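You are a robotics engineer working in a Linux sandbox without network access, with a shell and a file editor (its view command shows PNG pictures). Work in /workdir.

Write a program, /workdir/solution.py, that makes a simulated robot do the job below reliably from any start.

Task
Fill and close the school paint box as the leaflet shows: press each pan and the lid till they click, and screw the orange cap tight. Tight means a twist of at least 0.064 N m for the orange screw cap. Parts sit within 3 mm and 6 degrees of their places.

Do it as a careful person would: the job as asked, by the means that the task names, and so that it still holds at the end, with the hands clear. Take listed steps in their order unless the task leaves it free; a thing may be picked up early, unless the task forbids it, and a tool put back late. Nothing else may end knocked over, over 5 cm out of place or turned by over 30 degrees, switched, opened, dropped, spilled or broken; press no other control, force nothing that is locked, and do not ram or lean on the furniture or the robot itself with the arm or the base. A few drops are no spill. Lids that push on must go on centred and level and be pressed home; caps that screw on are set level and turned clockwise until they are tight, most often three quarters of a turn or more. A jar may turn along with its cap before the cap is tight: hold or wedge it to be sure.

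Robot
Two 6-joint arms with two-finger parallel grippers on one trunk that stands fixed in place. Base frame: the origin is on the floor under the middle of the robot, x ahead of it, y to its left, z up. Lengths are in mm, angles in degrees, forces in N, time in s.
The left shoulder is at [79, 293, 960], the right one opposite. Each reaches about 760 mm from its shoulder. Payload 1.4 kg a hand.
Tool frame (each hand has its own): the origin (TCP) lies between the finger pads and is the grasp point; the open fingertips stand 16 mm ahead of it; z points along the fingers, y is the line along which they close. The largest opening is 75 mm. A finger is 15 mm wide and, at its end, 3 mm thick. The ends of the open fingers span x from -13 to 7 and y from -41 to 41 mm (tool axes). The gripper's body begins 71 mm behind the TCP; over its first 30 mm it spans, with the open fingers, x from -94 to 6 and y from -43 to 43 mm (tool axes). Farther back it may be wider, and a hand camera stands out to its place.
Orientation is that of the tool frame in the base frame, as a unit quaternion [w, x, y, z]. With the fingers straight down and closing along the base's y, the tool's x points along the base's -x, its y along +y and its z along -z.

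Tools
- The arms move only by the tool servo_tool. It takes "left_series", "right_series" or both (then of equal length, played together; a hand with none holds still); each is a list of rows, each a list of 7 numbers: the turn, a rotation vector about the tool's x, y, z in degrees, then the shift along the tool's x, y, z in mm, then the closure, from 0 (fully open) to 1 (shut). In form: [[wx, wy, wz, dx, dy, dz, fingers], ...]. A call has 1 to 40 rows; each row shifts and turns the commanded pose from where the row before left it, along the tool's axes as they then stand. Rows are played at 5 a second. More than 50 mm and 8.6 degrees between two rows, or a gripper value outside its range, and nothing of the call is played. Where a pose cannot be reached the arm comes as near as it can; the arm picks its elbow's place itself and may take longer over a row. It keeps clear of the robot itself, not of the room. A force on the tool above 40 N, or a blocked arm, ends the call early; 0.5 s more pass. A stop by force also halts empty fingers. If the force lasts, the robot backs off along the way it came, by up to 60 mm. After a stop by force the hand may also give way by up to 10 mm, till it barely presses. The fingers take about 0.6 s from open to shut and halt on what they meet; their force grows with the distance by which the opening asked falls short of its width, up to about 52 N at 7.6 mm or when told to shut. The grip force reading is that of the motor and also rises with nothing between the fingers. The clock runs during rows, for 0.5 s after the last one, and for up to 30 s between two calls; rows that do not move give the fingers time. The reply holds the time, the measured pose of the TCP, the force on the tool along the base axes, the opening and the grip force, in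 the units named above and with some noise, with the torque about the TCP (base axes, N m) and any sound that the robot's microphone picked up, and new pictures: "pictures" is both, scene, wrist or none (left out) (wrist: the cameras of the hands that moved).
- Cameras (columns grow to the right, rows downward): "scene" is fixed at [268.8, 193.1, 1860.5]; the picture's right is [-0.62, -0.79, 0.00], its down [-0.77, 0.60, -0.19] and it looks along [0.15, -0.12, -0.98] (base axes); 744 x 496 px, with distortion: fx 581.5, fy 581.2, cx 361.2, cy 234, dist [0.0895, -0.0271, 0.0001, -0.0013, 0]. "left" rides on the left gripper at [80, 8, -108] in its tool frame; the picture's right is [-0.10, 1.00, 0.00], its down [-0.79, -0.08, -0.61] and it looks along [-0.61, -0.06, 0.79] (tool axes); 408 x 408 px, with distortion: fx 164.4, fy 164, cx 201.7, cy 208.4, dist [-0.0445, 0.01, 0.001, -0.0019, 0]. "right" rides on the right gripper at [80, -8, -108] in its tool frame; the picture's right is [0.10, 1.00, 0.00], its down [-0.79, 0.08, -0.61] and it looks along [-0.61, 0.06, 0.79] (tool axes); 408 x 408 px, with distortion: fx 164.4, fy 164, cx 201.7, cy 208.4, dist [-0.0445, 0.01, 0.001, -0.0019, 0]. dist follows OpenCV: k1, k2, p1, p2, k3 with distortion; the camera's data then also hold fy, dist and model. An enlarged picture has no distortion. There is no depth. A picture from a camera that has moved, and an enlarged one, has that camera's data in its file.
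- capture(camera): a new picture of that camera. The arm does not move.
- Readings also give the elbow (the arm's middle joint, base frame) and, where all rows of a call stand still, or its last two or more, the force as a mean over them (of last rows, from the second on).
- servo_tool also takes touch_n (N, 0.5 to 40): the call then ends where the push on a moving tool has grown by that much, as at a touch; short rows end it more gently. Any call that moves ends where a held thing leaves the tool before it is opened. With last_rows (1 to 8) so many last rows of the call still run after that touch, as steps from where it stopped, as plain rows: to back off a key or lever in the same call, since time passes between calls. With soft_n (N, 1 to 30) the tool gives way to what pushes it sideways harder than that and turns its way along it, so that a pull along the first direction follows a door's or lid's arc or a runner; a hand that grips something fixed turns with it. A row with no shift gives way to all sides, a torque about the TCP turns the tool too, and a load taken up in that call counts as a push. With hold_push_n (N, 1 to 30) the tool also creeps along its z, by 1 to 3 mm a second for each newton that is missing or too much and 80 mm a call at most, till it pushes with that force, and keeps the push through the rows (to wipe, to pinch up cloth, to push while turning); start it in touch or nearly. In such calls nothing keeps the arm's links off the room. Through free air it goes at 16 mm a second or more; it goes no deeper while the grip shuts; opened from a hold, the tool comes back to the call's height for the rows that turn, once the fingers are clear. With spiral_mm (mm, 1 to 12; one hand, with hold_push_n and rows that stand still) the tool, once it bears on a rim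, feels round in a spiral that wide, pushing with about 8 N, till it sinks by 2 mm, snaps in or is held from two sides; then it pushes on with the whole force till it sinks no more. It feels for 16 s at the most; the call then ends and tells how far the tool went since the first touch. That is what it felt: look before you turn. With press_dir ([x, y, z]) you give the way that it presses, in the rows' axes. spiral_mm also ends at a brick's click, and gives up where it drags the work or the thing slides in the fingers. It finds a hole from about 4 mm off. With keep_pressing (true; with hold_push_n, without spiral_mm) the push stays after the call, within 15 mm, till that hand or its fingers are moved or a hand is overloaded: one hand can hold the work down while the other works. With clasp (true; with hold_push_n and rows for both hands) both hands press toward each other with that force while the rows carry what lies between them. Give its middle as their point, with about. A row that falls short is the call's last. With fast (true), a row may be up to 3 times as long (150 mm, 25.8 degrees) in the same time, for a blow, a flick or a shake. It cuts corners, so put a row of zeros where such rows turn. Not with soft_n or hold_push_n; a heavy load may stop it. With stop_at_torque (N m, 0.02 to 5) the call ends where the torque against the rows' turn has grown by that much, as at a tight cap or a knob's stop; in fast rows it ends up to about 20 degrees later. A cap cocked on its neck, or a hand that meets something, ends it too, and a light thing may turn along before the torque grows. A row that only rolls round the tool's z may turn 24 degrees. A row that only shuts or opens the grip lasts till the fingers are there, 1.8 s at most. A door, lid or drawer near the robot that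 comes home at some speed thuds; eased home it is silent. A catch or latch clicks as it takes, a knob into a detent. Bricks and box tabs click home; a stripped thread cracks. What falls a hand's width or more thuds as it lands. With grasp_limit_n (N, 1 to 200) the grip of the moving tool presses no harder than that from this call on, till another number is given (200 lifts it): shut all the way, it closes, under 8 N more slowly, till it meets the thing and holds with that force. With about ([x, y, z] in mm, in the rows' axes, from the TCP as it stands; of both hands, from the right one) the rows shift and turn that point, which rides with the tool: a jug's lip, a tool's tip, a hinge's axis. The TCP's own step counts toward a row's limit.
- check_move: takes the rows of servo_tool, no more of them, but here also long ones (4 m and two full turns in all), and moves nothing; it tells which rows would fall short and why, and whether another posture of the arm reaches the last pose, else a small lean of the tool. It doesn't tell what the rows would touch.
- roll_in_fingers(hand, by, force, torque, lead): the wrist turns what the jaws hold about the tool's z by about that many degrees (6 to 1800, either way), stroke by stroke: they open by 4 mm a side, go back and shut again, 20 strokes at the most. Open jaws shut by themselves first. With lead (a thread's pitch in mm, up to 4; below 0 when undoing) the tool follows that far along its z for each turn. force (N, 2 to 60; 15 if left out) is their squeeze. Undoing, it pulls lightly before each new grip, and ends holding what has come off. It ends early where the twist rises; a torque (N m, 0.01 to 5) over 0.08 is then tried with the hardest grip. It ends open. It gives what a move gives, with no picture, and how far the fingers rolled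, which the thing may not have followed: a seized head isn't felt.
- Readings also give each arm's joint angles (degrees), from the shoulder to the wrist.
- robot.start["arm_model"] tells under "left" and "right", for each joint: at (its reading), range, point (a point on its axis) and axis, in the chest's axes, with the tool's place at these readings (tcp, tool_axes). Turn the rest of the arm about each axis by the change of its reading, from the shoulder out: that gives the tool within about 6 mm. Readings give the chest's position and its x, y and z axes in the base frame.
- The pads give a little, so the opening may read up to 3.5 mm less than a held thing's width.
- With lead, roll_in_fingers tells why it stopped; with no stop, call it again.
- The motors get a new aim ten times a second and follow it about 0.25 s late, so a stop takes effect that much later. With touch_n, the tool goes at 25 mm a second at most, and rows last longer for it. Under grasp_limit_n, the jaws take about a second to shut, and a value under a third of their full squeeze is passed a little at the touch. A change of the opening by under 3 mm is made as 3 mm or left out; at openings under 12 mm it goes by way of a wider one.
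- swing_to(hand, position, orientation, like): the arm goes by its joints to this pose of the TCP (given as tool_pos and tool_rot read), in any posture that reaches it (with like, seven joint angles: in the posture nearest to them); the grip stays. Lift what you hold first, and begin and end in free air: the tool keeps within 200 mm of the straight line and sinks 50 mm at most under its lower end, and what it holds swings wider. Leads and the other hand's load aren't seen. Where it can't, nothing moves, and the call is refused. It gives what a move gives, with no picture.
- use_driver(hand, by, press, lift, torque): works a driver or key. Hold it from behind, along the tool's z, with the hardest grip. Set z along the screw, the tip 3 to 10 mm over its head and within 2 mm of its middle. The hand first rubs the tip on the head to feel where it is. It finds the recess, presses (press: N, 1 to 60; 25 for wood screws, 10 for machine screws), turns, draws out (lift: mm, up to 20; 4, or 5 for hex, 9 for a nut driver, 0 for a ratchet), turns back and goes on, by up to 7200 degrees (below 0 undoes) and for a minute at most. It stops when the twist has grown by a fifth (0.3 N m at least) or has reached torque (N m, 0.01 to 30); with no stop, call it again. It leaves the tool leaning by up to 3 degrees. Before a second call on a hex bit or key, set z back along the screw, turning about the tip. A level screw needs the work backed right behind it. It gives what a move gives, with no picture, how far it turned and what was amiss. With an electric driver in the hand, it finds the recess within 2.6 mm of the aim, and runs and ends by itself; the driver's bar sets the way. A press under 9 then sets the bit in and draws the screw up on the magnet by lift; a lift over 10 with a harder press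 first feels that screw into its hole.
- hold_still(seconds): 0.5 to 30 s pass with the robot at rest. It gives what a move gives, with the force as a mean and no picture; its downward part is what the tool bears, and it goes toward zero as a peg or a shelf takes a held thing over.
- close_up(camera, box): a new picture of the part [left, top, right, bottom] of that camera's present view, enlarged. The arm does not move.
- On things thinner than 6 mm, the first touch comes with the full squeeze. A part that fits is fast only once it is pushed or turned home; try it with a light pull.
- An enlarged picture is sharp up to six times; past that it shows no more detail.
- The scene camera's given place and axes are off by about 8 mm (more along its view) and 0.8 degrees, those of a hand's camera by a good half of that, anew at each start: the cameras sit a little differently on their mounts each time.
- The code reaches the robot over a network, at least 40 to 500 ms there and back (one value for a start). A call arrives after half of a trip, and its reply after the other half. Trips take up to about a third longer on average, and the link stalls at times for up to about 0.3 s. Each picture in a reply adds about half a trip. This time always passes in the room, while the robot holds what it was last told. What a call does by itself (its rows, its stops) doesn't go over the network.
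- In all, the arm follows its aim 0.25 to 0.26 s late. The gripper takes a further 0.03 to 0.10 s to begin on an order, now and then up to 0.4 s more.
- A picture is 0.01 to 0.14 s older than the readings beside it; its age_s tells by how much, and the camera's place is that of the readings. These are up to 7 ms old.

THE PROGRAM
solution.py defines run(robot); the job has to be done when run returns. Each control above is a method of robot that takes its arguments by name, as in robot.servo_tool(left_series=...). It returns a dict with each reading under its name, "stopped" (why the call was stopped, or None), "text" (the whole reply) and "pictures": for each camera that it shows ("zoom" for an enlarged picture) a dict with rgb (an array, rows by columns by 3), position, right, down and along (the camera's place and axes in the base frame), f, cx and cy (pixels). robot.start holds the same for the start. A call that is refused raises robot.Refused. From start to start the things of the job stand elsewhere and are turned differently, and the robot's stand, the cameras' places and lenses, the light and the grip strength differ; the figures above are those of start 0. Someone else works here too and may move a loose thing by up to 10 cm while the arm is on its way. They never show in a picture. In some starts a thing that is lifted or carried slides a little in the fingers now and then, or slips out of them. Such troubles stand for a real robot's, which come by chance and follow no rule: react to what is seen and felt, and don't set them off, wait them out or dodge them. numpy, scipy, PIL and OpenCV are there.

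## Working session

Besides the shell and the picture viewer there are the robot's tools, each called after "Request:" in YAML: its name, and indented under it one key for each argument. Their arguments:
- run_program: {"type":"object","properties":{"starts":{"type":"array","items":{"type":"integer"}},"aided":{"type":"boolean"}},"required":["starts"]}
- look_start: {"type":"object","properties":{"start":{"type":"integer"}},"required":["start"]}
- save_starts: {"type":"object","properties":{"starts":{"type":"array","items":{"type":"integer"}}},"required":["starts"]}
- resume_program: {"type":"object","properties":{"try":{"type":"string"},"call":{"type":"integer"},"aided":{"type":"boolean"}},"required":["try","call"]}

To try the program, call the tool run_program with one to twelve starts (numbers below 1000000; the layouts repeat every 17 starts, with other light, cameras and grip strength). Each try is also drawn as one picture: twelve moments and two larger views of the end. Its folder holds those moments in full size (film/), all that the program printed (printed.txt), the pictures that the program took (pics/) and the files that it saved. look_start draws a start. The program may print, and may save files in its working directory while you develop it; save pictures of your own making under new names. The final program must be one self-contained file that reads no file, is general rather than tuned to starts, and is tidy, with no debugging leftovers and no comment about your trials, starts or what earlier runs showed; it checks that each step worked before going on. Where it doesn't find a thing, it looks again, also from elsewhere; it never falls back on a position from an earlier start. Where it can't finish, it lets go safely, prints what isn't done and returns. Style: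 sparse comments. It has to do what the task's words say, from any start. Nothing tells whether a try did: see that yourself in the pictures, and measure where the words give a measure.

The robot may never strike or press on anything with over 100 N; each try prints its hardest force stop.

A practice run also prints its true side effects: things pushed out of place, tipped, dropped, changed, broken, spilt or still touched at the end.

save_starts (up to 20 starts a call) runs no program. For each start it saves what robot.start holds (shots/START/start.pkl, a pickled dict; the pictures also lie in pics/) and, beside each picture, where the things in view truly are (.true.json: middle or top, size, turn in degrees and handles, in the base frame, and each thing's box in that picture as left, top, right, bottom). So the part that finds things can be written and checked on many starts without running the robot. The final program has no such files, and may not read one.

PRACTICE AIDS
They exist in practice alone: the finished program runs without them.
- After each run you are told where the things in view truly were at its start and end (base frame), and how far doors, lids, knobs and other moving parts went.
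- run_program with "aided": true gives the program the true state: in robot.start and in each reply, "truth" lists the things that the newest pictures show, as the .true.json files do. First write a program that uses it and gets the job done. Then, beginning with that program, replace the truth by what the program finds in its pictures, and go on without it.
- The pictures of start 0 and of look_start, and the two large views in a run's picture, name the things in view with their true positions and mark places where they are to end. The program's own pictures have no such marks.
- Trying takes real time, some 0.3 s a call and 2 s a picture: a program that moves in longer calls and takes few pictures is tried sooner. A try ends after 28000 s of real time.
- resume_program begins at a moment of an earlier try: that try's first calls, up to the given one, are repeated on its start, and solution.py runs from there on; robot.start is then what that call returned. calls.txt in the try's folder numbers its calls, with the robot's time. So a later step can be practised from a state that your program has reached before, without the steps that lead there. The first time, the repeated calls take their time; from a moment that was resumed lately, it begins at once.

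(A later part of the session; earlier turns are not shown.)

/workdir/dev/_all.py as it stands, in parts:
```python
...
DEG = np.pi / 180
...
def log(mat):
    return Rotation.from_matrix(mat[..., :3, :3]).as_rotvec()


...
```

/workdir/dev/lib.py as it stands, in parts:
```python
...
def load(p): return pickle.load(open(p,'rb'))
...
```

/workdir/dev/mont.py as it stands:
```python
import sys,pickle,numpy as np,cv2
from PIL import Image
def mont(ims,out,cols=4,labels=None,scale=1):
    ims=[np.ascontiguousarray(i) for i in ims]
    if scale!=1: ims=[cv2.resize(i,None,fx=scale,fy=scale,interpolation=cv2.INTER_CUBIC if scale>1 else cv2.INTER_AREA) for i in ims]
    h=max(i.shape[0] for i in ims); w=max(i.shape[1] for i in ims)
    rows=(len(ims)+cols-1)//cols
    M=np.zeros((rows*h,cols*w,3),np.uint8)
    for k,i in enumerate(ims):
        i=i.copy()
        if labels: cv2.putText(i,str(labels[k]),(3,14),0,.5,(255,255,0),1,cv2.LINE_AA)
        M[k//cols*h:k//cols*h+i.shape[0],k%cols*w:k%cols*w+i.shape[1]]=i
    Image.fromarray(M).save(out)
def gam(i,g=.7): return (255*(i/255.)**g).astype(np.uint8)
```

```bash
cd /workdir; sed -n 1,36p runs/030_start70/trace.txt | grep -v 'box [lr]' | cut -c1-170; cat dev/p3.py; cat dev/v5.py; cat dev/lib.py; python dev/v5.py 030_start70 158 161 172 178 232 233 253 264 309
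```

```text
[52|13]  scan 12 ['pan', 'pan', 'pan', 'pan', 'pan', 'pan', 'pan', 'pan', 'pan', 'pan', 'pan', 'pan', 'well', 'cap', 'brush', 'eraser', 'dabber', 'lid']
[131|39]   identify [  71.2 -430.     5. ] ('pan', 0.93, array([  74.2, -426.5,    2.6]), 30)
[139|41]   identify [-127.5 -423.8    5. ] ('pan', 0.95, array([-126.6, -422.1,    4.3]), 37)
[145|43]   identify [ -11.2 -413.8    5. ] ('pan', 0.78, array([ -10. , -412.1,    7.8]), 0)
[150|45]   identify [  98.8 -362.5    5. ] ('pan', 0.93, array([  95.4, -362.3,    6.9]), 0)
[156|47]   identify [-183.8 -348.8    5. ] ('pan', 0.95, array([-184.7, -347.4,   -4.5]), 1)
[163|49]   identify [   3.8 -335.     5. ] ('pan', 0.95, array([   4.1, -333.1,    7.3]), 1)
[170|51]   identify [-137.5 -293.8    5. ] ('pan', 0.98, array([-138. , -293.6,    7.8]), 0)
[176|53]   identify [ -68.8 -265.     5. ] ('pan', 0.94, array([ -70.2, -262.9,    8.3]), 1)
[183|55]   identify [  98.8 -251.2    5. ] ('pan', 0.95, array([  96.1, -252.7,    7.4]), 0)
[190|57]   identify [-185.  -251.2    5. ] ('pan', 0.96, array([-187.5, -250.5,   -4.1]), 1)
[196|59]   identify [-133.8 -210.     5. ] ('pan', 0.98, array([-134.7, -212. ,    8. ]), 1)
[201|61]   identify [  81.2 -186.2    5. ] ('pan', 0.96, array([  73.6, -184.9,    7.3]), 1)
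[214|63]   identify [-132.5  -48.8    5. ] ('cap', 0.95, array([-132.7,  -49.8,    7.7]), 1)
[223|65]   identify [-128.8  216.2    5. ] ('well', 0.9, array([-132. ,  219.8,   14.4]), 0)
[230|67]   identify [-151.2  315.     5. ] ('eraser', 0.98, array([-152.3,  317.7,    8.1]), 3)
[238|69]   identify [-73.8 407.5   5. ] ('dabber', 0.83, array([-77. , 408.1,   8.9]), 2)
[238|69] ===== white pan cpu 23 [179, 179]
from lib import *
np.set_printoptions(precision=1,suppress=True,linewidth=220)
cv2.setNumThreads(1)
SH={s.shape.name:s.shape for s in STEPS}
class FakeArm(Arm):
    def __init__(s,hand,box,seat,values): s.hand=hand; s.cal=Calibration(hand,box,seat); s.cal.values=values
def tilt(T): return round(np.arccos(-T[2,2])/DEG)
def setup(run):
    d=load(f'runs/{run}/parts.pkl'); arms=[FakeArm(h,*c) for h,c in zip(HANDS,d['cal'])]
    b=Bench.__new__(Bench); b.arms=arms; b.parts=[]; b.fixed=furniture(arms[0].cal.box)
    for n,T,paints in d['parts']: p=Part(SH[n],T); p.paints=paints; b.parts.append(p)
    return b
if __name__=='__main__':
  b=setup(sys.argv[1])
  for s in STEPS:
    p=b.part_for(s)
    if s.name.startswith(sys.argv[2]): break
    p.pose,p.home=s.goal,True
  sh=p.shape; plan=Plan(b.arms,b.terrain(p),sh,s.goal); G=plan.grasps; ter=plan.roomy
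  print(p.pose,b.arms[0].cal.box[:3,3],[a.cal.values[6:12]/DEG for a in b.arms])
  print('finish',np.isfinite(plan.finish).sum(1),'onward',np.isfinite(plan.onward).sum(1),len(plan.spots))
  tools=((p.pose@pose(sh.turns))[:,None]@G.tools).reshape(-1,4,4); w=np.tile(G.widths,len(sh.turns)); on=np.tile(np.minimum(plan.finish,plan.onward),len(sh.turns))
  for j,a in enumerate(b.arms):
    m=a.room(tools)[1]; ok=(m>-12)&(tools[:,2,2]<-.4); R={}
    for k in np.where(ok)[0]:
        hp=np.r_[hand_points(w[k]),hand_points(w[k]+7)]; pts=apply(tools[k],hp); c=pts[:,2]-ter.at(pts); key=(tilt(tools[k]),round(np.arctan2(-tools[k][0,1],tools[k][1,1])/DEG))
        if key not in R or min(c.min(),m[k])>min(R[key][:2]): R[key]=(round(c.min(),1),round(m[k]),hp[c.argmin()].round().tolist(),pts[c.argmin()].round().tolist(),round(on[j,k],1),(a.room(tools[k])[0]/DEG).round())
    for k,r in sorted(R.items(),key=lambda x:-min(x[1][:2]))[:6]: print(a.hand,k,*r)
from lib import *
L=load(glob.glob('runs/'+sys.argv[1])[0]+'/log.pkl'); idx=[]
for a in sys.argv[2:]:
    idx+=list(range(*map(int,a.split(':')))) if ':' in a else [int(a)]
ims=[]
for i in idx:
    l=L[i]; im=gam(cv2.imdecode(l['jpg'],1)[...,::-1].copy())
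    for u in l.get('uv',[]):
        if abs(u).max()<2000: cv2.circle(im,tuple((u*16).round().astype(int).tolist()),12,(255,0,0),-1,cv2.LINE_AA,4)
    ims.append(im)
mont(ims,'pics/a.png',min(4,len(ims)),[f"{i} {L[i]['tag']} {L[i].get('share') or 0:.2f}" for i in idx])
import pickle,glob,sys,time,os
sys.path.insert(0,'/workdir/dev')
from mont import *
exec(compile(''.join(open(f).read() for f in sorted(glob.glob('/workdir/src/[0-9]*.py'))),'/workdir/dev/_all.py','exec'))
open('/workdir/dev/_all.py','w').write(''.join(open(f).read() for f in sorted(glob.glob('/workdir/src/[0-9]*.py'))))
np.set_printoptions(precision=2,suppress=True,linewidth=200)
def rtool(r,h):
    q=r[h+'_tool_rot']; return pose(Rotation.from_quat([*q[1:],q[0]]).as_matrix(),r[h+'_tool_pos'])
def pcam(p):
    return pose(Rotation.from_matrix(np.array([p['right'],p['down'],p['along']]).T).as_matrix(),p['position'])
def load(p): return pickle.load(open(p,'rb'))
def draw(view,edges,scale=2,col=(255,0,0),im=None,g=.7):
    if im is None:
        im=gam(view.rgb.clip(0,255),g); im[view.clear<.5]=(im[view.clear<.5]*.7+[0,30,0]).astype('u1')
        im=cv2.resize(im,None,fx=scale,fy=scale,interpolation=cv2.INTER_CUBIC)
    if edges is not None:
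      pts=edges.points if hasattr(edges,'points') else edges
      for u in view.pixels(pts)[0]:
        if abs(u).max()<5000: cv2.circle(im,tuple((((u+.5)*scale-.5)*16).round().astype(int).tolist()),16,col,-1,cv2.LINE_AA,4)
    return im
def dg(s): return np.r_[s[:3],s[3:]/DEG]
def lview(l,block=True):
    if 'rgb' not in l: l['rgb']=cv2.imdecode(l['jpg'],1)[...,::-1 if l.get('bgr') else 1].copy()
    v=View(dict(rgb=l['rgb'],f=l['f'],cx=l['centre'][0]+.5,cy=l['centre'][1]+.5),l['cam']); v.tool=l['tool']; v.opening=l['opening']; v.raw=l['rgb']
    if block: v.block_fingers(l['tool'],l['opening'])
    return v
```

View /workdir/pics/a.png

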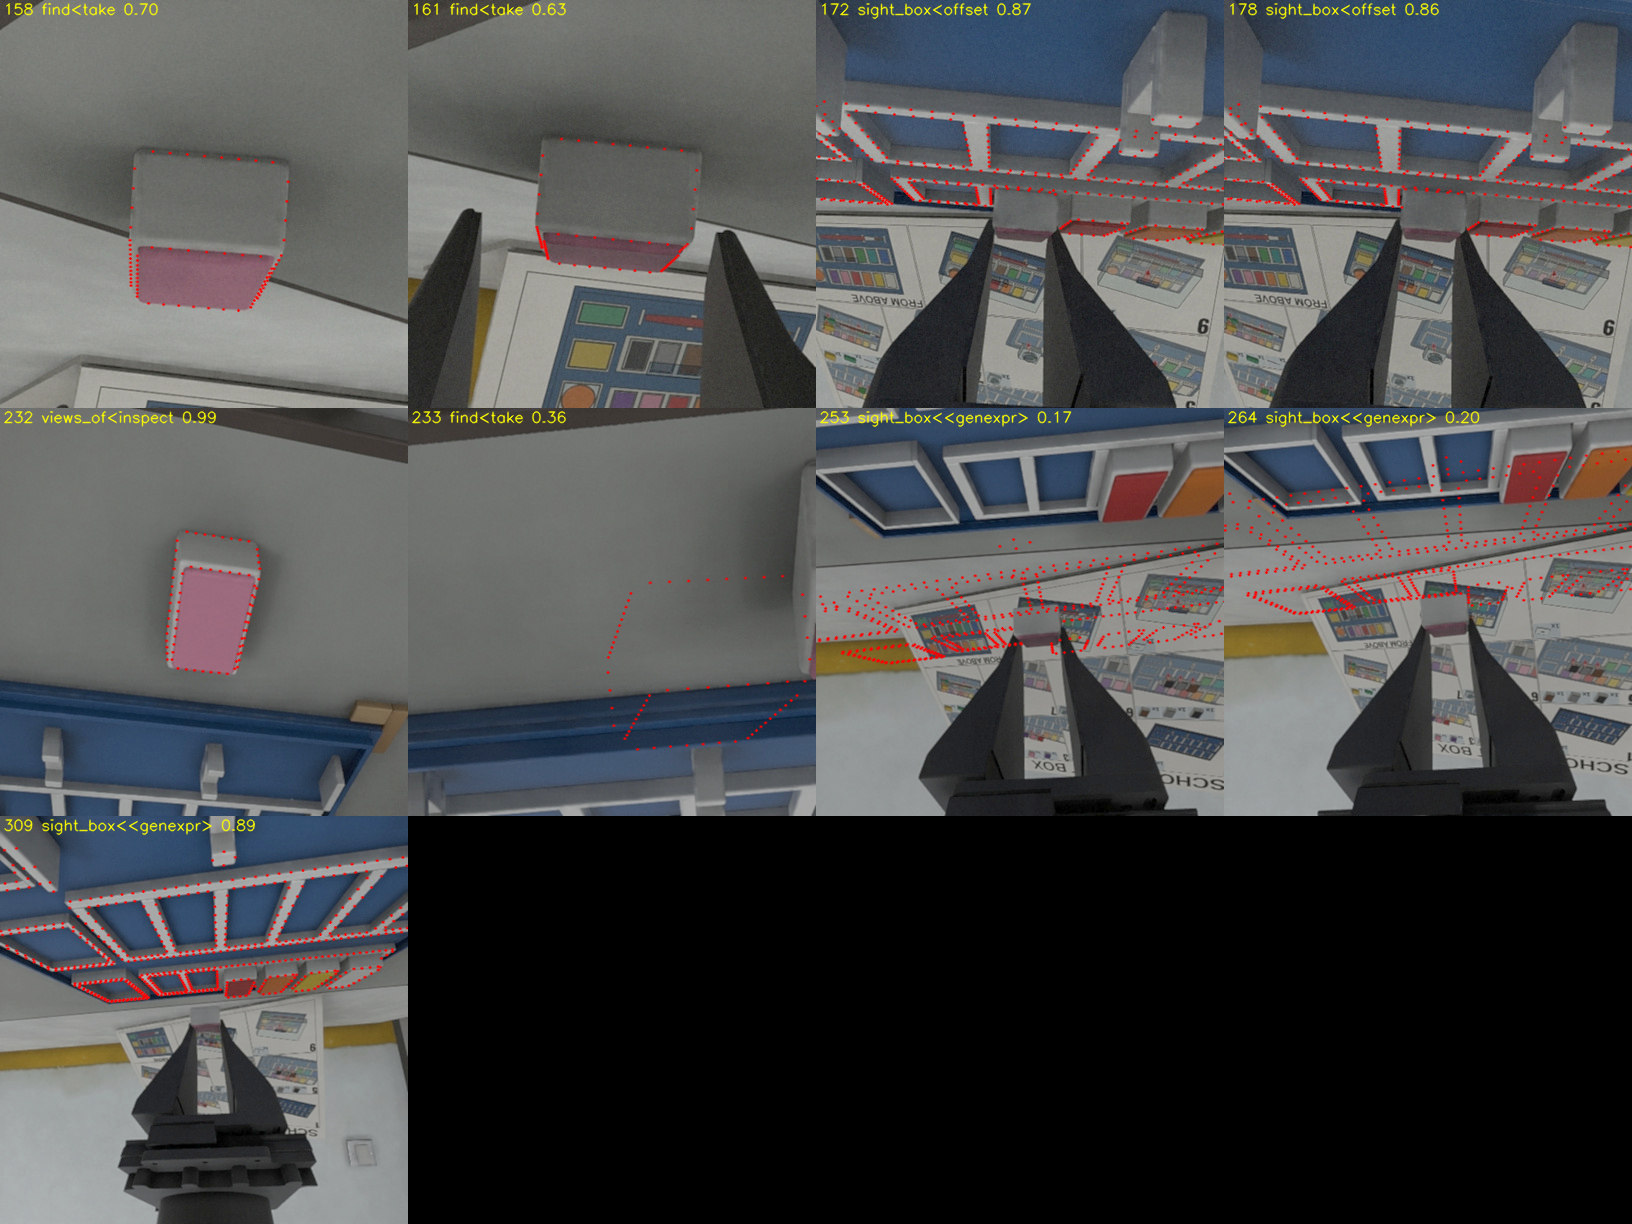

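```bash
cd /workdir; cat src/15_calib.py src/20_view.py src/30_box.py; cat > dev/q1.py <<'E'
from lib import *
L=load('runs/030_start70/log.pkl')
for i in (251,252,253,254,264,265,308,309,311,313): 
    l=L[i]; print(i,l['tag'],l['f'],l['cam'][:3,3],l['cam'][:3,2],l['tool'][:3,3],l['q']/DEG, l.get('fcam',l['cam'])[:3,3])
E
python dev/q1.py
```

```text
# ---------------------------------------------------------------- self-calibration

class Calibration:
    """Where an arm's tool and camera truly are in the box's frame, learnt from what the camera sees.

    The unknowns are the box's pose, the joints' offsets, their sag and the camera's seat.
    For fine work in one posture, a patch takes up what they leave unexplained.
    """

    SPREAD = np.r_[sigmas((30, 30, 15), (0.3, 0.3, 2)), np.multiply((0.4, 0.5, 0.5, 3, 3, 3), DEG),
                   np.multiply((0, 0.05, 0.05, 0.1, 0.1, 0), DEG / 100) + 1e-9, sigmas(4, 0.6)]
    DROOP = np.multiply((0, -0.45, 0.5, 0, 0, 0), DEG)
    SAG = np.multiply((0, 0.17, -0.1, 0.52, 0.61, 0), DEG / 100)
    LEAN = np.multiply((0, 0, 0, 0, 0.6, 0), DEG)
    PLAY = sigmas(0.8, 0.13)

    def __init__(self, hand, box, seat):
        self.hand, self.box, self.seat = hand, box, seat
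        self.values, self.spread = np.zeros(24), np.diag(self.SPREAD ** 2)
        self.sightings, self.seat_info = [], np.zeros((6, 6))
        self.seat_sum, self.patch = np.zeros(6), np.eye(4)

    def slack(self, q, values):
        tool, axes, points = chain(self.hand, q)
        weight = apply(tool, [[-40.0, 0, -100]])
        lever = (np.cross(weight - points, -Z) * axes).sum(-1)
        return self.DROOP + values[6:12] + (self.SAG + values[12:18]) * lever

    @staticmethod
    def give(values):
        return 3.5 * abs(values[9]) / DEG

    def base(self, values):
        return self.patch @ inv(moved(self.box, self.LEAN + values[:6]))

    def tool(self, q, values=None):
        values = self.values if values is None else values
        return self.base(values) @ chain(self.hand, q + self.slack(q, values), self.give(values))[0]

    def mount(self, values=None):
        return moved(self.seat, (self.values if values is None else values)[18:])

    def camera(self, q, values=None):
        return self.tool(q, values) @ self.mount(values)

    def joints(self, tool):
        """The joint readings at which the tool truly has this pose, and how much farther the arm may stretch."""
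        give = self.give(self.values)
        q, stretch = joints(self.hand, inv(self.base(self.values)) @ tool, give)
        return q - self.slack(q, self.values), FULL_STRETCH - max(12, 0.8 * give) - stretch

    def slopes(self, q):
        here = self.camera(q)
        return np.stack([gap(here, self.camera(q, self.values + 1e-5 * e)) / 1e-5 for e in np.eye(24)], -1)

    def doubt(self, q):
        """Covariance of the camera's pose at these joint readings."""
        slopes = self.slopes(q)
        return slopes @ self.spread @ slopes.T + np.diag(self.PLAY ** 2)

    def pin(self, q, camera):
        patch = camera @ inv(self.camera(q)) @ self.patch
        self.patch = pose(exp(log(patch)), patch[:3, 3])

    def unpin(self):
        self.patch = np.eye(4)

    def add_camera(self, q, camera, info):
        self.sightings.append((q, camera, np.linalg.solve(np.eye(6) + info * self.PLAY ** 2, info)))
        self.solve()

    def add_mount(self, mount, info):
        self.seat_info = self.seat_info + info
        self.seat_sum = self.seat_sum + info @ gap(self.seat, mount)
        self.solve()

    def solve(self):
        self.unpin()
        for _ in range(2 if len(self.sightings) < 8 else 1):
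            info, pull = np.diag(self.SPREAD ** -2.0), -self.values / self.SPREAD ** 2
            info[18:, 18:] += self.seat_info
            pull[18:] += self.seat_sum - self.seat_info @ self.values[18:]
            if self.sightings:
                q, seen, trust = map(np.array, zip(*self.sightings))
                slopes, miss = self.slopes(q), gap(self.camera(q), seen)
                if len(q) > 4:
                    trust = trust / (1 + np.einsum("ni,nij,nj->n", miss, trust, miss) / 30)[:, None, None]
                info += np.einsum("nia,nij,njb->ab", slopes, trust, slopes, optimize=True)
                pull += np.einsum("nia,nij,nj->a", slopes, trust, miss)
            scale = np.outer(self.SPREAD, self.SPREAD)
            self.spread = np.linalg.inv(info * scale) * scale
            self.values = self.values + self.spread @ pull


def carry_over(frm, to):
    """Turns a small step of a rigid thing, given at one point, into its step at another point."""
    out = np.eye(6)
    out[:3, 3:] = np.cross(np.eye(3), to - frm).T
    return out


# ---------------------------------------------------------------- pictures and edge fitting

class View:
    """An undistorted picture, the pose of its camera in a frame, and what is known to block the sight."""

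    def __init__(self, pic, cam):
        self.rgb = cv2.GaussianBlur(pic["rgb"].astype(np.float32), (0, 0), 0.8)
        self.f, self.centre = pic["f"], np.array([pic["cx"], pic["cy"]]) - 0.5
        self.cam, self.frame = cam, np.eye(4)
        self.clear = np.zeros(self.rgb.shape[:2], np.float32)
        self.clear[2:-2, 2:-2] = 1
        self.grain = max(0.4, 1.1 * float(np.median(abs(self.rgb[2::3, ::3] - self.rgb[:-2:3, ::3]))))

    def layers(self):
        vivid = np.clip(2 * (self.rgb[..., :2].max(-1) - self.rgb[..., 2]), 0, np.ptp(self.rgb, axis=-1))
        return np.dstack([self.rgb, vivid])

    @property
    def eye(self):
        return self.cam[:3, 3]

    def pixels(self, pts):
        local = (np.asarray(pts, float) - self.eye) @ self.cam[:3, :3]
        depth = np.maximum(local[..., 2], 1.0)
        return local[..., :2] / depth[..., None] * self.f + self.centre, depth

    def rays(self, uv):
        flat = (np.asarray(uv, float) - self.centre) / self.f
        return unit(np.concatenate([flat, np.ones_like(flat[..., :1])], -1) @ self.cam[:3, :3].T)

    def on_plane(self, uv, height):
        rays = self.rays(uv)
        return self.eye + rays * (height - self.eye[2]) / rays[..., 2:]

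    @staticmethod
    def sample(image, uv):
        grid = np.clip(uv, -9, 9999).astype(np.float32).reshape(len(uv), -1, 2)
        return cv2.remap(image, grid, None, cv2.INTER_LINEAR).reshape(uv.shape[:-1] + image.shape[2:])

    def block(self, pts, margin):
        """Marks the convex hull of the points as hiding what lies behind it."""
        uv, depth = self.pixels(pts)
        hull = cv2.convexHull(np.clip(uv, -5000, 5000).round().astype(np.int32))
        cv2.fillConvexPoly(self.clear, hull, 0)
        cv2.polylines(self.clear, [hull], True, 0, int(min(2 * margin * self.f / depth.mean(), 60)) + 1)

    def block_fingers(self, tool, opening, margin=1.0):
        for finger in apply(tool, finger_sections(opening)):
            for a, b in zip(finger, finger[1:]):
                self.block(np.r_[a, b], margin)
        self.block(apply(tool, corners((-100, -50, -120), (8, 50, -55))), margin)


class Edges:
    """Points on a model's edges, each with the edge's direction and the side that faces outward.

    sign tells what the inner side looks like: 1 brighter, -1 darker, 2 bluer, 3 more vivid, 0 just different.
    blur is how far (mm) the step may lie from the point.
    """

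    TINTS = np.array([[0, 0, 0, 0], [1, 1, 1, 0], [-4.5, 0.9, 3.3, 0], [0, 0, 0, 3], [-1, -1, -1, 0]]) / 3
    FIELDS = ("points", "along", "out", "sign", "blur")

    def __init__(self, points, along, out, sign=0, blur=0.12):
        self.points = np.asarray(points, float).reshape(-1, 3)
        self.along, self.out = (np.broadcast_to(v, self.points.shape) for v in (along, out))
        self.sign, self.blur = (np.broadcast_to(v, len(self.points)) for v in (sign, blur))

    def __len__(self):
        return len(self.points)

    def __getitem__(self, keep):
        return Edges(*(getattr(self, k)[keep] for k in self.FIELDS))

    def placed(self, t):
        return Edges(apply(t, self.points), self.along @ t[:3, :3].T, self.out @ t[:3, :3].T, self.sign, self.blur)

    @staticmethod
    def join(parts):
        return Edges(*(np.concatenate([getattr(p, k) for p in parts]) for k in Edges.FIELDS))

    @staticmethod
    def line(a, b, out, sign=0, step=3.0):
        a, b = np.asarray(a, float), np.asarray(b, float)
        n = max(1, round(float(norm(b - a)) / step))
        return Edges(a + np.outer((np.arange(n) + 0.5) / n, b - a), unit(b - a), out, sign)

    @staticmethod
    def rectangle(centre, size, sign=0, step=3.0, trim=1.0):
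        sides = [(s * d * size[i] / 2, e * (size[1 - i] / 2 - trim), s * d)
                 for i, (d, e) in enumerate(((X, Y), (Y, X))) for s in (-1, 1)]
        return Edges.join([Edges.line(centre + mid - half, centre + mid + half, out, sign, step)
                           for mid, half, out in sides])


def find_steps(view, edges, reach):
    """Looks across each edge for the best step in the picture, within reach (mm).

    Returns the edges in sight, their normals in the picture, the steps' pixels and their strength.
    """
    uv, depth = view.pixels(edges.points)
    keep = (view.sample(view.clear, uv) > 0.99) & (depth > 20) if len(edges) else np.zeros(0, bool)
    edges, uv, depth = edges[keep], uv[keep], depth[keep]
    if not len(edges):
        return edges, uv, uv, depth
    run = view.pixels(edges.points + 0.1 * edges.along)[0] - uv
    normal = unit(run) @ [[0, 1], [-1, 0]]
    normal *= np.sign(((view.pixels(edges.points + 0.1 * edges.out)[0] - uv) * normal).sum(1))[:, None]
    pitch = np.maximum(reach * view.f / depth, 2.5) / 12
    spots = uv[:, None] + (pitch[:, None] * np.arange(-12, 13))[..., None] * normal[:, None]
    half = np.maximum(pitch, 1.0)[:, None, None] * normal[:, None]
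    slope = sum(view.sample(view.layers, spots + k * run[:, None] - half) -
                view.sample(view.layers, spots + k * run[:, None] + half) for k in (-7, 0, 7)) / 3
    sign = edges.sign.astype(int)[:, None]
    strength = np.where(sign == 0, norm(slope[..., :3]) / 1.5, (slope * Edges.TINTS[sign]).sum(-1))
    strength *= np.minimum(view.sample(view.clear, spots - 2 * half), view.sample(view.clear, spots + 2 * half)) > 0.99
    peak = (strength[:, 1:-1] >= strength[:, :-2]) & (strength[:, 1:-1] > strength[:, 2:])
    best = np.argmax(peak * strength[:, 1:-1] * np.exp(-np.linspace(-1, 1, 23) ** 2), 1) + 1
    rows = np.arange(len(best))
    a, b, c = (strength[rows, best + k] for k in (-1, 0, 1))
    offset = best - 12 + np.clip(0.5 * (c - a) / np.maximum(2 * b - a - c, 1e-6), -0.5, 0.5)
    return edges, normal, uv + (offset * pitch)[:, None] * normal, np.maximum(b, 0) * peak[rows, best - 1]


class Fit:
    """A model's pose found from its edges in some views, held near a prior pose.

    model(view, pose) gives the edges in sight, in the model's own frame. Each view may be off
    sideways by about slack. info is the pictures' information matrix, support the number of edge
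    points that were found where the pose puts them, and share their part of all points in sight.
    """

    def __init__(self, model, views, start, spread, reaches, prior=None, slack=1e-3, shifts=None):
        self.pose, self.shifts = start, np.zeros((len(views), 2)) if shifts is None else shifts
        prior = start if prior is None else prior
        hold = np.eye(6 + self.shifts.size) / slack ** 2
        hold[:6, :6] = np.diag(spread ** -2.0) if np.ndim(spread) == 1 else np.linalg.inv(spread)
        for reach in reaches:
            found = [find_steps(v, model(v, self.pose).placed(self.seen_by(v, k)), reach) for k, v in enumerate(views)]
            local = [apply(inv(self.seen_by(v, k)), found[k][0].points) for k, v in enumerate(views)]
            trust = np.concatenate([f[3] ** 2 / (f[3] ** 2 + (3.5 * v.grain) ** 2) for f, v in zip(found, views)])
            for tolerance in (0.6 * reach, 0.3 * reach):
                parts = [self.linearise(v, k, local[k], found[k]) for k, v in enumerate(views)]
                miss, slopes, noise = (np.concatenate(x) for x in zip(*parts))
                weight = trust / (1 + (miss / np.maximum(tolerance, noise)) ** 2) ** 2 / noise ** 2 / 8
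                info = slopes.T * weight @ slopes
                pull = slopes.T @ (weight * miss) + hold @ np.r_[gap(self.pose, prior), -self.shifts.ravel()]
                step = np.linalg.solve(info + hold, pull)
                self.pose, self.shifts = moved(self.pose, step[:6]), self.shifts + step[6:].reshape(-1, 2)
        self.info, self.spread = info[:6, :6], np.linalg.inv(info + hold)[:6, :6]
        self.support = float((trust / (1 + ((miss - slopes @ step) / (2 * noise)) ** 4)).sum())
        self.count = len(trust)
        self.share, self.merit = self.support / max(self.count, 1), self.support - 0.4 * self.count

    def seen_by(self, view, k):
        return pose(self.pose[:3, :3], self.pose[:3, 3] + view.cam[:3, :2] @ self.shifts[k])

    def linearise(self, view, k, local, found):
        edges, normal, target, _ = found
        place = self.seen_by(view, k)
        points = apply(place, local)
        uv, depth = view.pixels(points)
        push = np.c_[normal, -((uv - view.centre) * normal).sum(1) / view.f] @ view.cam[:3, :3].T
        slopes = np.c_[push, np.cross(points - place[:3, 3], push), np.zeros((len(uv), self.shifts.size))]
        slopes[:, 6 + 2 * k:8 + 2 * k] = normal
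        scale = depth / view.f
        return ((target - uv) * normal).sum(1) * scale, slopes, np.hypot(edges.blur, 0.5 * scale)


# ---------------------------------------------------------------- the box

PAN_ROWS, PAN_COLUMNS = (42.0, -14.0), 96.0 - 28 * np.arange(6)
PAN_SLOT = (33.0, 23.0)
FRAMES = {"well": ((39.0, -88.0, 13.1), (35.2, 35.2)),
          "dabber": ((-9.0, -88.0, 10.0), (28.0, 38.0)),
          "eraser": ((-51.0, -88.0, 9.0), (20.0, 42.0))}
BRUSH_LINE = -53.0
POSTS = [((BRUSH_LINE, y, 20.0), (16.0, 3.0)) for y in (107.5, -51.5)] + \
        [((BRUSH_LINE + side * 6.5, y, 19.0), (3.0, 6.0)) for y in (58.0, -2.0) for side in (-1, 1)]


def box_tops():
    """The top faces of the white frames, as (centre, size, 1 for a face or -1 for a hole in it)."""
    tops = [((x, 26.0, 10.0), (39.0, 173.0), 1) for x in PAN_ROWS]
    tops += [((x, y, 10.0), PAN_SLOT, -1) for x in PAN_ROWS for y in PAN_COLUMNS]
    for centre, size in FRAMES.values():
        tops += [(centre, np.add(size, 4), 1), (centre, size, -1)]
    return [(np.array(c), np.array(s), k) for c, s, k in tops + [(c, s, 1) for c, s in POSTS]]


BOX_EDGES = Edges.join([Edges.rectangle(c, s, k, 4.0, 0.5) for c, s, k in box_tops()])
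BOX_HALF = np.array([75.0, 120.0])


def over_box(point, margin=0.0):
    return bool((abs(point[:2]) < BOX_HALF + margin).all())


def grid(low, high, height, cell):
    xs, ys = np.meshgrid(np.arange(low[0], high[0], cell), np.arange(low[1], high[1], cell), indexing="ij")
    return np.stack([xs, ys, np.full(xs.shape, height)], -1)


def top_view(view, points):
    """The picture's colours at a grid of points, and where these are in sight."""
    uv, depth = view.pixels(points)
    return view.sample(view.rgb, uv), (view.sample(view.clear, uv) > 0.99) & (depth > 20)


def box_guesses(view, reach, cell):
    """Likely poses of the box within reach of where it is thought to be, by its blue and white pattern."""
    half = BOX_HALF + 15
    rgb, seen = top_view(view, grid(-half - reach, half + reach, 9, cell))
    if not seen.any():
        return []
    blue = np.clip((rgb[..., 2] - rgb[..., 0]) / (rgb[..., 2] + rgb[..., 0] + 8), 0, 0.5)
    blue = cv2.GaussianBlur(((blue - blue[seen].mean()) * seen).astype(np.float32), (0, 0), 1)
    guesses = []
    for yaw, scale in itertools.product(np.arange(-9, 10, 3) * DEG, (0.93, 1, 1.07)):
        spots = (grid(-half, half, 0, cell) @ rot(Z, yaw))[..., :2] / scale
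        pattern = (abs(spots) < BOX_HALF).all(-1).astype(np.float32)
        for centre, size, kind in box_tops():
            pattern[(abs(spots - centre[:2]) < size / 2 + kind).all(-1)] = kind < 0
        pattern = cv2.GaussianBlur(pattern, (0, 0), 2 / cell) - 0.6 * cv2.GaussianBlur(pattern, (0, 0), 12 / cell)
        match = cv2.matchTemplate(blue, (pattern - pattern.mean()) / pattern.std(), cv2.TM_CCORR)
        spot = np.r_[np.multiply(np.unravel_index(match.argmax(), match.shape), cell) - reach, 0]
        guesses.append((match.max(), pose(rot(Z, yaw), view.eye + (spot - view.eye) / scale)))
    return [guess for _, guess in sorted(guesses, key=lambda g: -g[0])[:5]]
251 check_hold<take 977.3 [-263.92   85.06   65.73] [ 0.99 -0.02 -0.15] [-137.33   81.14   48.7 ] [-29.6   30.09 121.03  -4.5   20.53 -21.27] [ 79.21   9.05 -99.87]
252 check_hold<bring 977.3 [-104.1     2.52   50.7 ] [ 0.98 -0.05 -0.2 ] [21.45 -4.96 28.09] [-29.05  79.21  28.96  40.48  19.44 -18.8 ] [ 79.21   9.05 -99.87]
253 sight_box<<genexpr> 259.3 [-104.96    3.25   50.18] [ 0.98 -0.05 -0.2 ] [20.47 -4.16 26.89] [-29.03  79.28  28.95  40.76  19.42 -18.78] [-104.96    3.25   50.18]
254 sight_box<<genexpr> 168.1 [-99.72   0.17  58.96] [ 0.98 -0.05 -0.17] [26.38 -7.62 39.73] [-29.04  78.28  28.87  39.78  19.43 -18.79] [-99.72   0.17  58.96]
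264 sight_box<<genexpr> 259.6 [-94.92  -1.59  65.09] [ 0.99 -0.06 -0.16] [ 31.25 -10.67  46.99] [-28.99  76.04  32.11  38.03  19.02 -18.32] [-94.92  -1.59  65.09]
265 sight_box<<genexpr> 166.9 [-90.95  -2.3   70.24] [ 0.99 -0.06 -0.14] [ 35.61 -11.32  55.08] [-28.84  75.86  31.27  37.56  19.01 -18.3 ] [-90.95  -2.3   70.24]
308 sight_box<<genexpr> 244.6 [-91.42  -2.57  65.76] [ 0.99 -0.06 -0.15] [ 34.96 -11.53  49.11] [-28.88  74.3   35.55  35.59  19.01 -18.35] [-91.42  -2.57  65.76]
309 sight_box<<genexpr> 162.8 [-91.28  -2.73  65.7 ] [ 0.99 -0.05 -0.15] [ 35.14 -11.23  49.15] [-28.85  74.77  34.58  36.06  19.05 -18.58] [-83.35  -7.06  70.38]
311 sight_box<offset 350.9 [-89.72  -8.17  54.29] [ 0.99 -0.06 -0.14] [ 36.88 -17.71  39.52] [-29.21  70.54  46.99  27.86  18.87 -18.91] [-95.44  -3.34  49.63]
313 sight_box<offset 364.1 [-93.11  -5.31  49.42] [ 0.99 -0.06 -0.15] [ 33.26 -14.48  32.56] [-29.27  72.59  42.86  30.16  18.87 -18.95] [-93.    -4.85  49.53]
```

```bash
cd /workdir; cat src/00_head.py src/10_geom.py; grep -n . runs/030_start70/calls.txt | awk -F: '$1>0' | sed -n '1,3p'; grep -n '^[0-9]* .*\b91[0-9]\.' runs/030_start70/calls.txt | cut -c1-300 | head -20
```

```text
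"""Fill and close the school paint box.

All work is done in the box's frame: the origin lies under the middle of the box on the
board, x points away from the robot, y to its left. Poses are 4 x 4 matrices, in mm.
"""
import collections
import contextlib
import functools
import itertools
import re

import cv2
import numpy as np
from scipy import ndimage
from scipy.optimize import linear_sum_assignment
from scipy.spatial.transform import Rotation

X, Y, Z = np.eye(3)
DEG = np.pi / 180
HANDS = ("left", "right")
SIDE = {"left": 1, "right": -1}


class Failure(Exception):
    """The job cannot be carried on."""


class Setback(Exception):
    """A step went wrong, but can be tried again."""


# ---------------------------------------------------------------- geometry

def unit(v):
    v = np.asarray(v, float)
    return v / np.maximum(np.linalg.norm(v, axis=-1, keepdims=True), 1e-12)


def pose(rot=None, pos=(0, 0, 0)):
    rot, pos = np.eye(3) if rot is None else np.asarray(rot), np.asarray(pos, float)
    out = np.zeros(np.broadcast_shapes(rot.shape[:-2], pos.shape[:-1]) + (4, 4))
    out[..., :3, :3], out[..., :3, 3], out[..., 3, 3] = rot, pos, 1
    return out


def rot(axis, angle):
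    """Rotation matrices about one axis, by angles in radians."""
    k = np.cross(np.eye(3), unit(axis))
    a = np.asarray(angle, float)[..., None, None]
    return np.eye(3) + np.sin(a) * k + (1 - np.cos(a)) * (k @ k)


def exp(vec):
    return cv2.Rodrigues(np.asarray(vec, float))[0]


def log(mat):
    return Rotation.from_matrix(mat[..., :3, :3]).as_rotvec()


def inv(t):
    r = np.swapaxes(t[..., :3, :3], -1, -2)
    return pose(r, -(r @ t[..., :3, 3:])[..., 0])


def apply(t, pts):
    return np.asarray(pts, float) @ np.swapaxes(t[..., :3, :3], -1, -2) + t[..., None, :3, 3]


def moved(t, step):
    """The pose shifted by step[:3] and turned about its own origin by step[3:], in outer axes."""
    step = np.r_[step, np.zeros(6 - len(step))]
    return pose(exp(step[3:]) @ t[:3, :3], t[:3, 3] + step[:3])


def raised(t, height):
    return moved(t, height * Z)


def gap(a, b):
    """The step that moves pose a to pose b."""
    turn = b[..., :3, :3] @ np.swapaxes(a[..., :3, :3], -1, -2)
    return np.concatenate([b[..., :3, 3] - a[..., :3, 3], log(turn)], -1)


def norm(v):
    return np.linalg.norm(v, axis=-1)


def sigmas(mm, degrees):
    return np.r_[np.broadcast_to(mm, 3), np.broadcast_to(degrees, 3) * DEG]


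def batches(items, size):
    return [items[first:first + size] for first in range(0, len(items), size)]


def corners(lo, hi):
    return np.array(list(itertools.product(*zip(lo, hi))), float)


# ---------------------------------------------------------------- arm kinematics

DOWN = np.diag([-1.0, 1.0, -1.0])
UPPER_ARM, FOREARM, ELBOW_BEND, WRIST = 264.0, np.hypot(245, 60), np.arctan2(60, 245), 74.0
FULL_STRETCH = UPPER_ARM + FOREARM + 1
TOOL_OFFSET = np.array([44.0, 0, 166.3])


def arm_root(hand):
    return np.array([60.0, 300.0 * SIDE[hand], 960.0])


def facing(yaw, tilt):
    """Fingers down, then leaned forward by tilt and turned by yaw (degrees)."""
    return rot(Z, np.multiply(yaw, DEG)) @ rot(Y, np.multiply(tilt, -DEG)) @ DOWN


def chain(hand, q, give=0.0):
    """Tool pose in the base frame, with each joint's axis and a point on it.

    Near full stretch the wrist falls short of what the joints say, the more so the greater give is.
    """
    q = np.moveaxis(np.asarray(q, float), -1, 0)
    spin = rot(Z, q[0])
    out, across = spin[..., 0], spin[..., 1]

    def link(length, from_up):
        return length * (np.sin(from_up)[..., None] * out + np.cos(from_up)[..., None] * Z)

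    shoulder = arm_root(hand) + 20 * out
    elbow = shoulder + link(UPPER_ARM, q[1])
    span = elbow + link(FOREARM, q[1] + q[2] - ELBOW_BEND) - shoulder
    wrist = shoulder + span - unit(span) * give ** 2 / 4 / (FULL_STRETCH - norm(span))[..., None]
    centre = wrist + link(WRIST, q[1] + q[2] + q[3])
    pitched = spin @ rot(Y, q[1] + q[2] + q[3] - np.pi)
    turn = pitched @ rot(X, q[4]) @ DOWN @ rot(Z, q[5])
    axes = np.stack([Z + 0 * out, across, across, across, pitched[..., 0], turn[..., 2]], -2)
    points = np.stack([shoulder - 20 * out, shoulder, elbow, wrist, centre, centre], -2)
    return pose(turn, centre + turn @ TOOL_OFFSET), axes, points


def jacobian(hand, q):
    tool, axes, points = chain(hand, q)
    lever = np.cross(axes, tool[..., None, :3, 3] - points)
    return np.swapaxes(np.concatenate([lever, axes], -1), -1, -2)


def joints(hand, tool, give=0.0):
    """Joint angles for tool poses in the base frame, and how far the arm is stretched."""
    turn = tool[..., :3, :3]
    w = tool[..., :3, 3] - turn @ TOOL_OFFSET - arm_root(hand)
    spin = np.arctan2(w[..., 1], w[..., 0])
    local = rot(Z, -spin) @ turn
    pitch = np.arctan2(local[..., 0, 2], -local[..., 2, 2])
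    sway = np.arcsin(np.clip(local[..., 1, 2], -1, 1))
    ahead = np.cos(pitch)[..., None] * local[..., 0, :] + np.sin(pitch)[..., None] * local[..., 2, :]
    roll = np.arctan2(ahead[..., 1], -ahead[..., 0])
    r = np.hypot(w[..., 0], w[..., 1]) - 20 - WRIST * np.sin(pitch)
    h = w[..., 2] + WRIST * np.cos(pitch)
    spare = FULL_STRETCH - np.hypot(r, h)
    stretch = FULL_STRETCH - (spare + np.sign(spare) * np.sqrt(np.maximum(spare ** 2 - give ** 2, 0))) / 2
    bend = np.arccos(np.clip((stretch ** 2 - UPPER_ARM ** 2 - FOREARM ** 2) / (2 * UPPER_ARM * FOREARM), -1, 1))
    lift = np.arctan2(r, h) - np.arctan2(FOREARM * np.sin(bend), UPPER_ARM + FOREARM * np.cos(bend))
    elbow = bend + ELBOW_BEND
    return np.stack([spin, lift, elbow, np.pi - lift - elbow - pitch, sway, roll], -1), stretch
1:1 0.8 s swing_to
2:2 3.3 s servo_tool
3:3 3.5 s close_up
638:638 911.2 s servo_tool
639:639 911.4 s close_up
640:640 913.8 s servo_tool
641:641 914.0 s close_up
642:642 914.3 s close_up
643:643 914.8 s close_up
644:644 917.4 s servo_tool
645:645 917.5 s close_up
646:646 919.3 s servo_tool
```

```bash
cd /workdir; for r in 68 70 71 72 78 80 81 83 92 96 99; do echo "== $r $((r%17)): $(grep 'bring insert' runs/030_start$r/trace.txt | sed 's/.*tilt \([0-9]*\).*/\1/' | tr '\n' ' ')"; done; grep 'plan \|bring \|=====' runs/030_start70/trace.txt | cut -c1-150 | sed -n '1,14p;38,52p'
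```

```text
== 68 0: 23 38 30 30 30 45 0 7 37 7 15 36 44 37 0 24 30 23 
== 70 2: 38 37 38 44 50 44 45 44 45 44 44 45 22 23 30 44 38 37 38 37 15 39 30 55 50 56 55 56 
== 71 3: 39 37 45 45 38 38 23 37 38 30 23 15 
== 72 4: 7 15 30 30 15 15 37 30 0 23 15 15 38 7 15 0 22 8 15 15 15 
== 78 10: 15 7 15 15 15 
== 80 12: 22 30 30 30 38 37 8 7 7 15 15 22 53 37 7 24 31 30 37 
== 81 13: 45 37 37 30 30 34 30 30 30 22 22 15 24 22 15 23 7 37 
== 83 15: 0 22 22 15 7 7 15 15 7 0 0 7 0 0 8 16 21 8 
== 92 7: 15 22 22 22 46 38 31 1 0 8 30 30 31 30 0 15 23 30 
== 96 11: 30 30 30 37 37 48 37 15 22 23 22 45 38 46 45 37 7 31 38 31 29 29 29 31 34 
== 99 14: 22 23 30 32 37 44 38 0 7 7 15 45 30 36 30 7 30 23 29 
[238|69] ===== white pan cpu 23 [179, 179]
[238|69] plan right at [ -10.  -412.1    7.8] w 22.0 tilt 22 cost 10.9 g [ 0.   4.4 12.5] askew 0 margin 30
[262|74]  bring put_down [-105.  -131.    33.5] tilt 14 up [-0.   0.1  1. ]
[265|75]    hold bring 0.81 28 2 [-0.   0.  -0.1 -0.   0.3  0. ] open 21.1
[282|77] plan left at [-106.8 -129.7    8.5] w 22.0 tilt 37 cost 6.1 g [ 0.   7.  15.5] askew 0 margin 40
[303|82]  bring insert [42.  96.  41.5] tilt 38 up [0. 0. 1.]
[306|83]    hold bring 0.58 28 2 [-0.1  0.1  0.   0.1 -0.4 -0.1] open 20.8
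[330|92] ===== yellow pan cpu 28 [180, 180]
[330|92] plan right at [  96.1 -252.7    7.4] w 32.0 tilt 45 cost 13.1 g [-8.1  0.  11.5] askew 0 margin 27
[350|97]  bring put_down [-123.    -5.    32.9] tilt 36 up [-0.1  0.   1. ]
[354|98]    hold bring 0.61 37 2 [-0.  -0.  -0.1 -0.   0.4 -0. ] open 30.8
[376|100] plan left at [-123.8   -6.1    9.3] w 22.0 tilt 38 cost 7.0 g [ 0.   7.  15.5] askew 0 margin 55
[391|105]  bring insert [42.  68.  41.5] tilt 37 up [0. 0. 1.]
[394|106]    hold bring 0.87 28 2 [ 0.3  0.   0.2 -0.1  0.5 -0. ] open 20.8
[911|251]  bring insert [ 42.  -16.   41.5] tilt 44 up [0. 0. 1.]
[914|252]    hold bring 0.95 19 2 [ 0.   0.   0.  -0.   0.  -0.1] open 20.8
[914|254]  bring put_down [-27.  151.   33.5] tilt 37 up [0.  0.1 1. ]
[917|255]    hold bring 0.89 39 3 [ 0.   0.2 -0.1 -0.6 -0.2 -0.4] open 20.8
[935|257] plan left at [-27.1 153.5   8.4] w 22.0 tilt 45 cost 11.7 g [-0.   8.1 14.5] askew 0 margin 55
[952|262]  bring insert [ 42.  -16.   41.5] tilt 45 up [0. 0. 1.]
[955|263]    hold bring 0.95 28 2 [ 0.1  0.  -0.   0.1  0.  -0.2] open 20.8
[955|265]  bring put_down [-27.  151.   33.5] tilt 37 up [0.  0.1 1. ]
[958|266]    hold bring 0.56 28 3 [ 0.   0.1 -0.   0.1  0.  -0. ] open 20.8
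[977|268] plan left at [-23.9 153.4   8.6] w 22.0 tilt 45 cost 14.2 g [ 0.   8.1 14.5] askew 0 margin 55
[996|273]  bring insert [ 42.  -16.   41.5] tilt 44 up [0. 0. 1.]
[998|274]    hold bring 0.96 28 2 [ 0.   0.  -0.   0.1  0.1 -0.1] open 20.8
[998|276]  bring put_down [-27.  151.   33.5] tilt 37 up [0.  0.1 1. ]
[1002|277]    hold bring 0.48 28 3 [ 0.   0.  -0.   0.  -0.   0.1] open 20.8
[1020|279] plan left at [-24.8 151.    8.5] w 22.0 tilt 45 cost 13.6 g [ 0.   8.1 14.5] askew 0 margin 55
```

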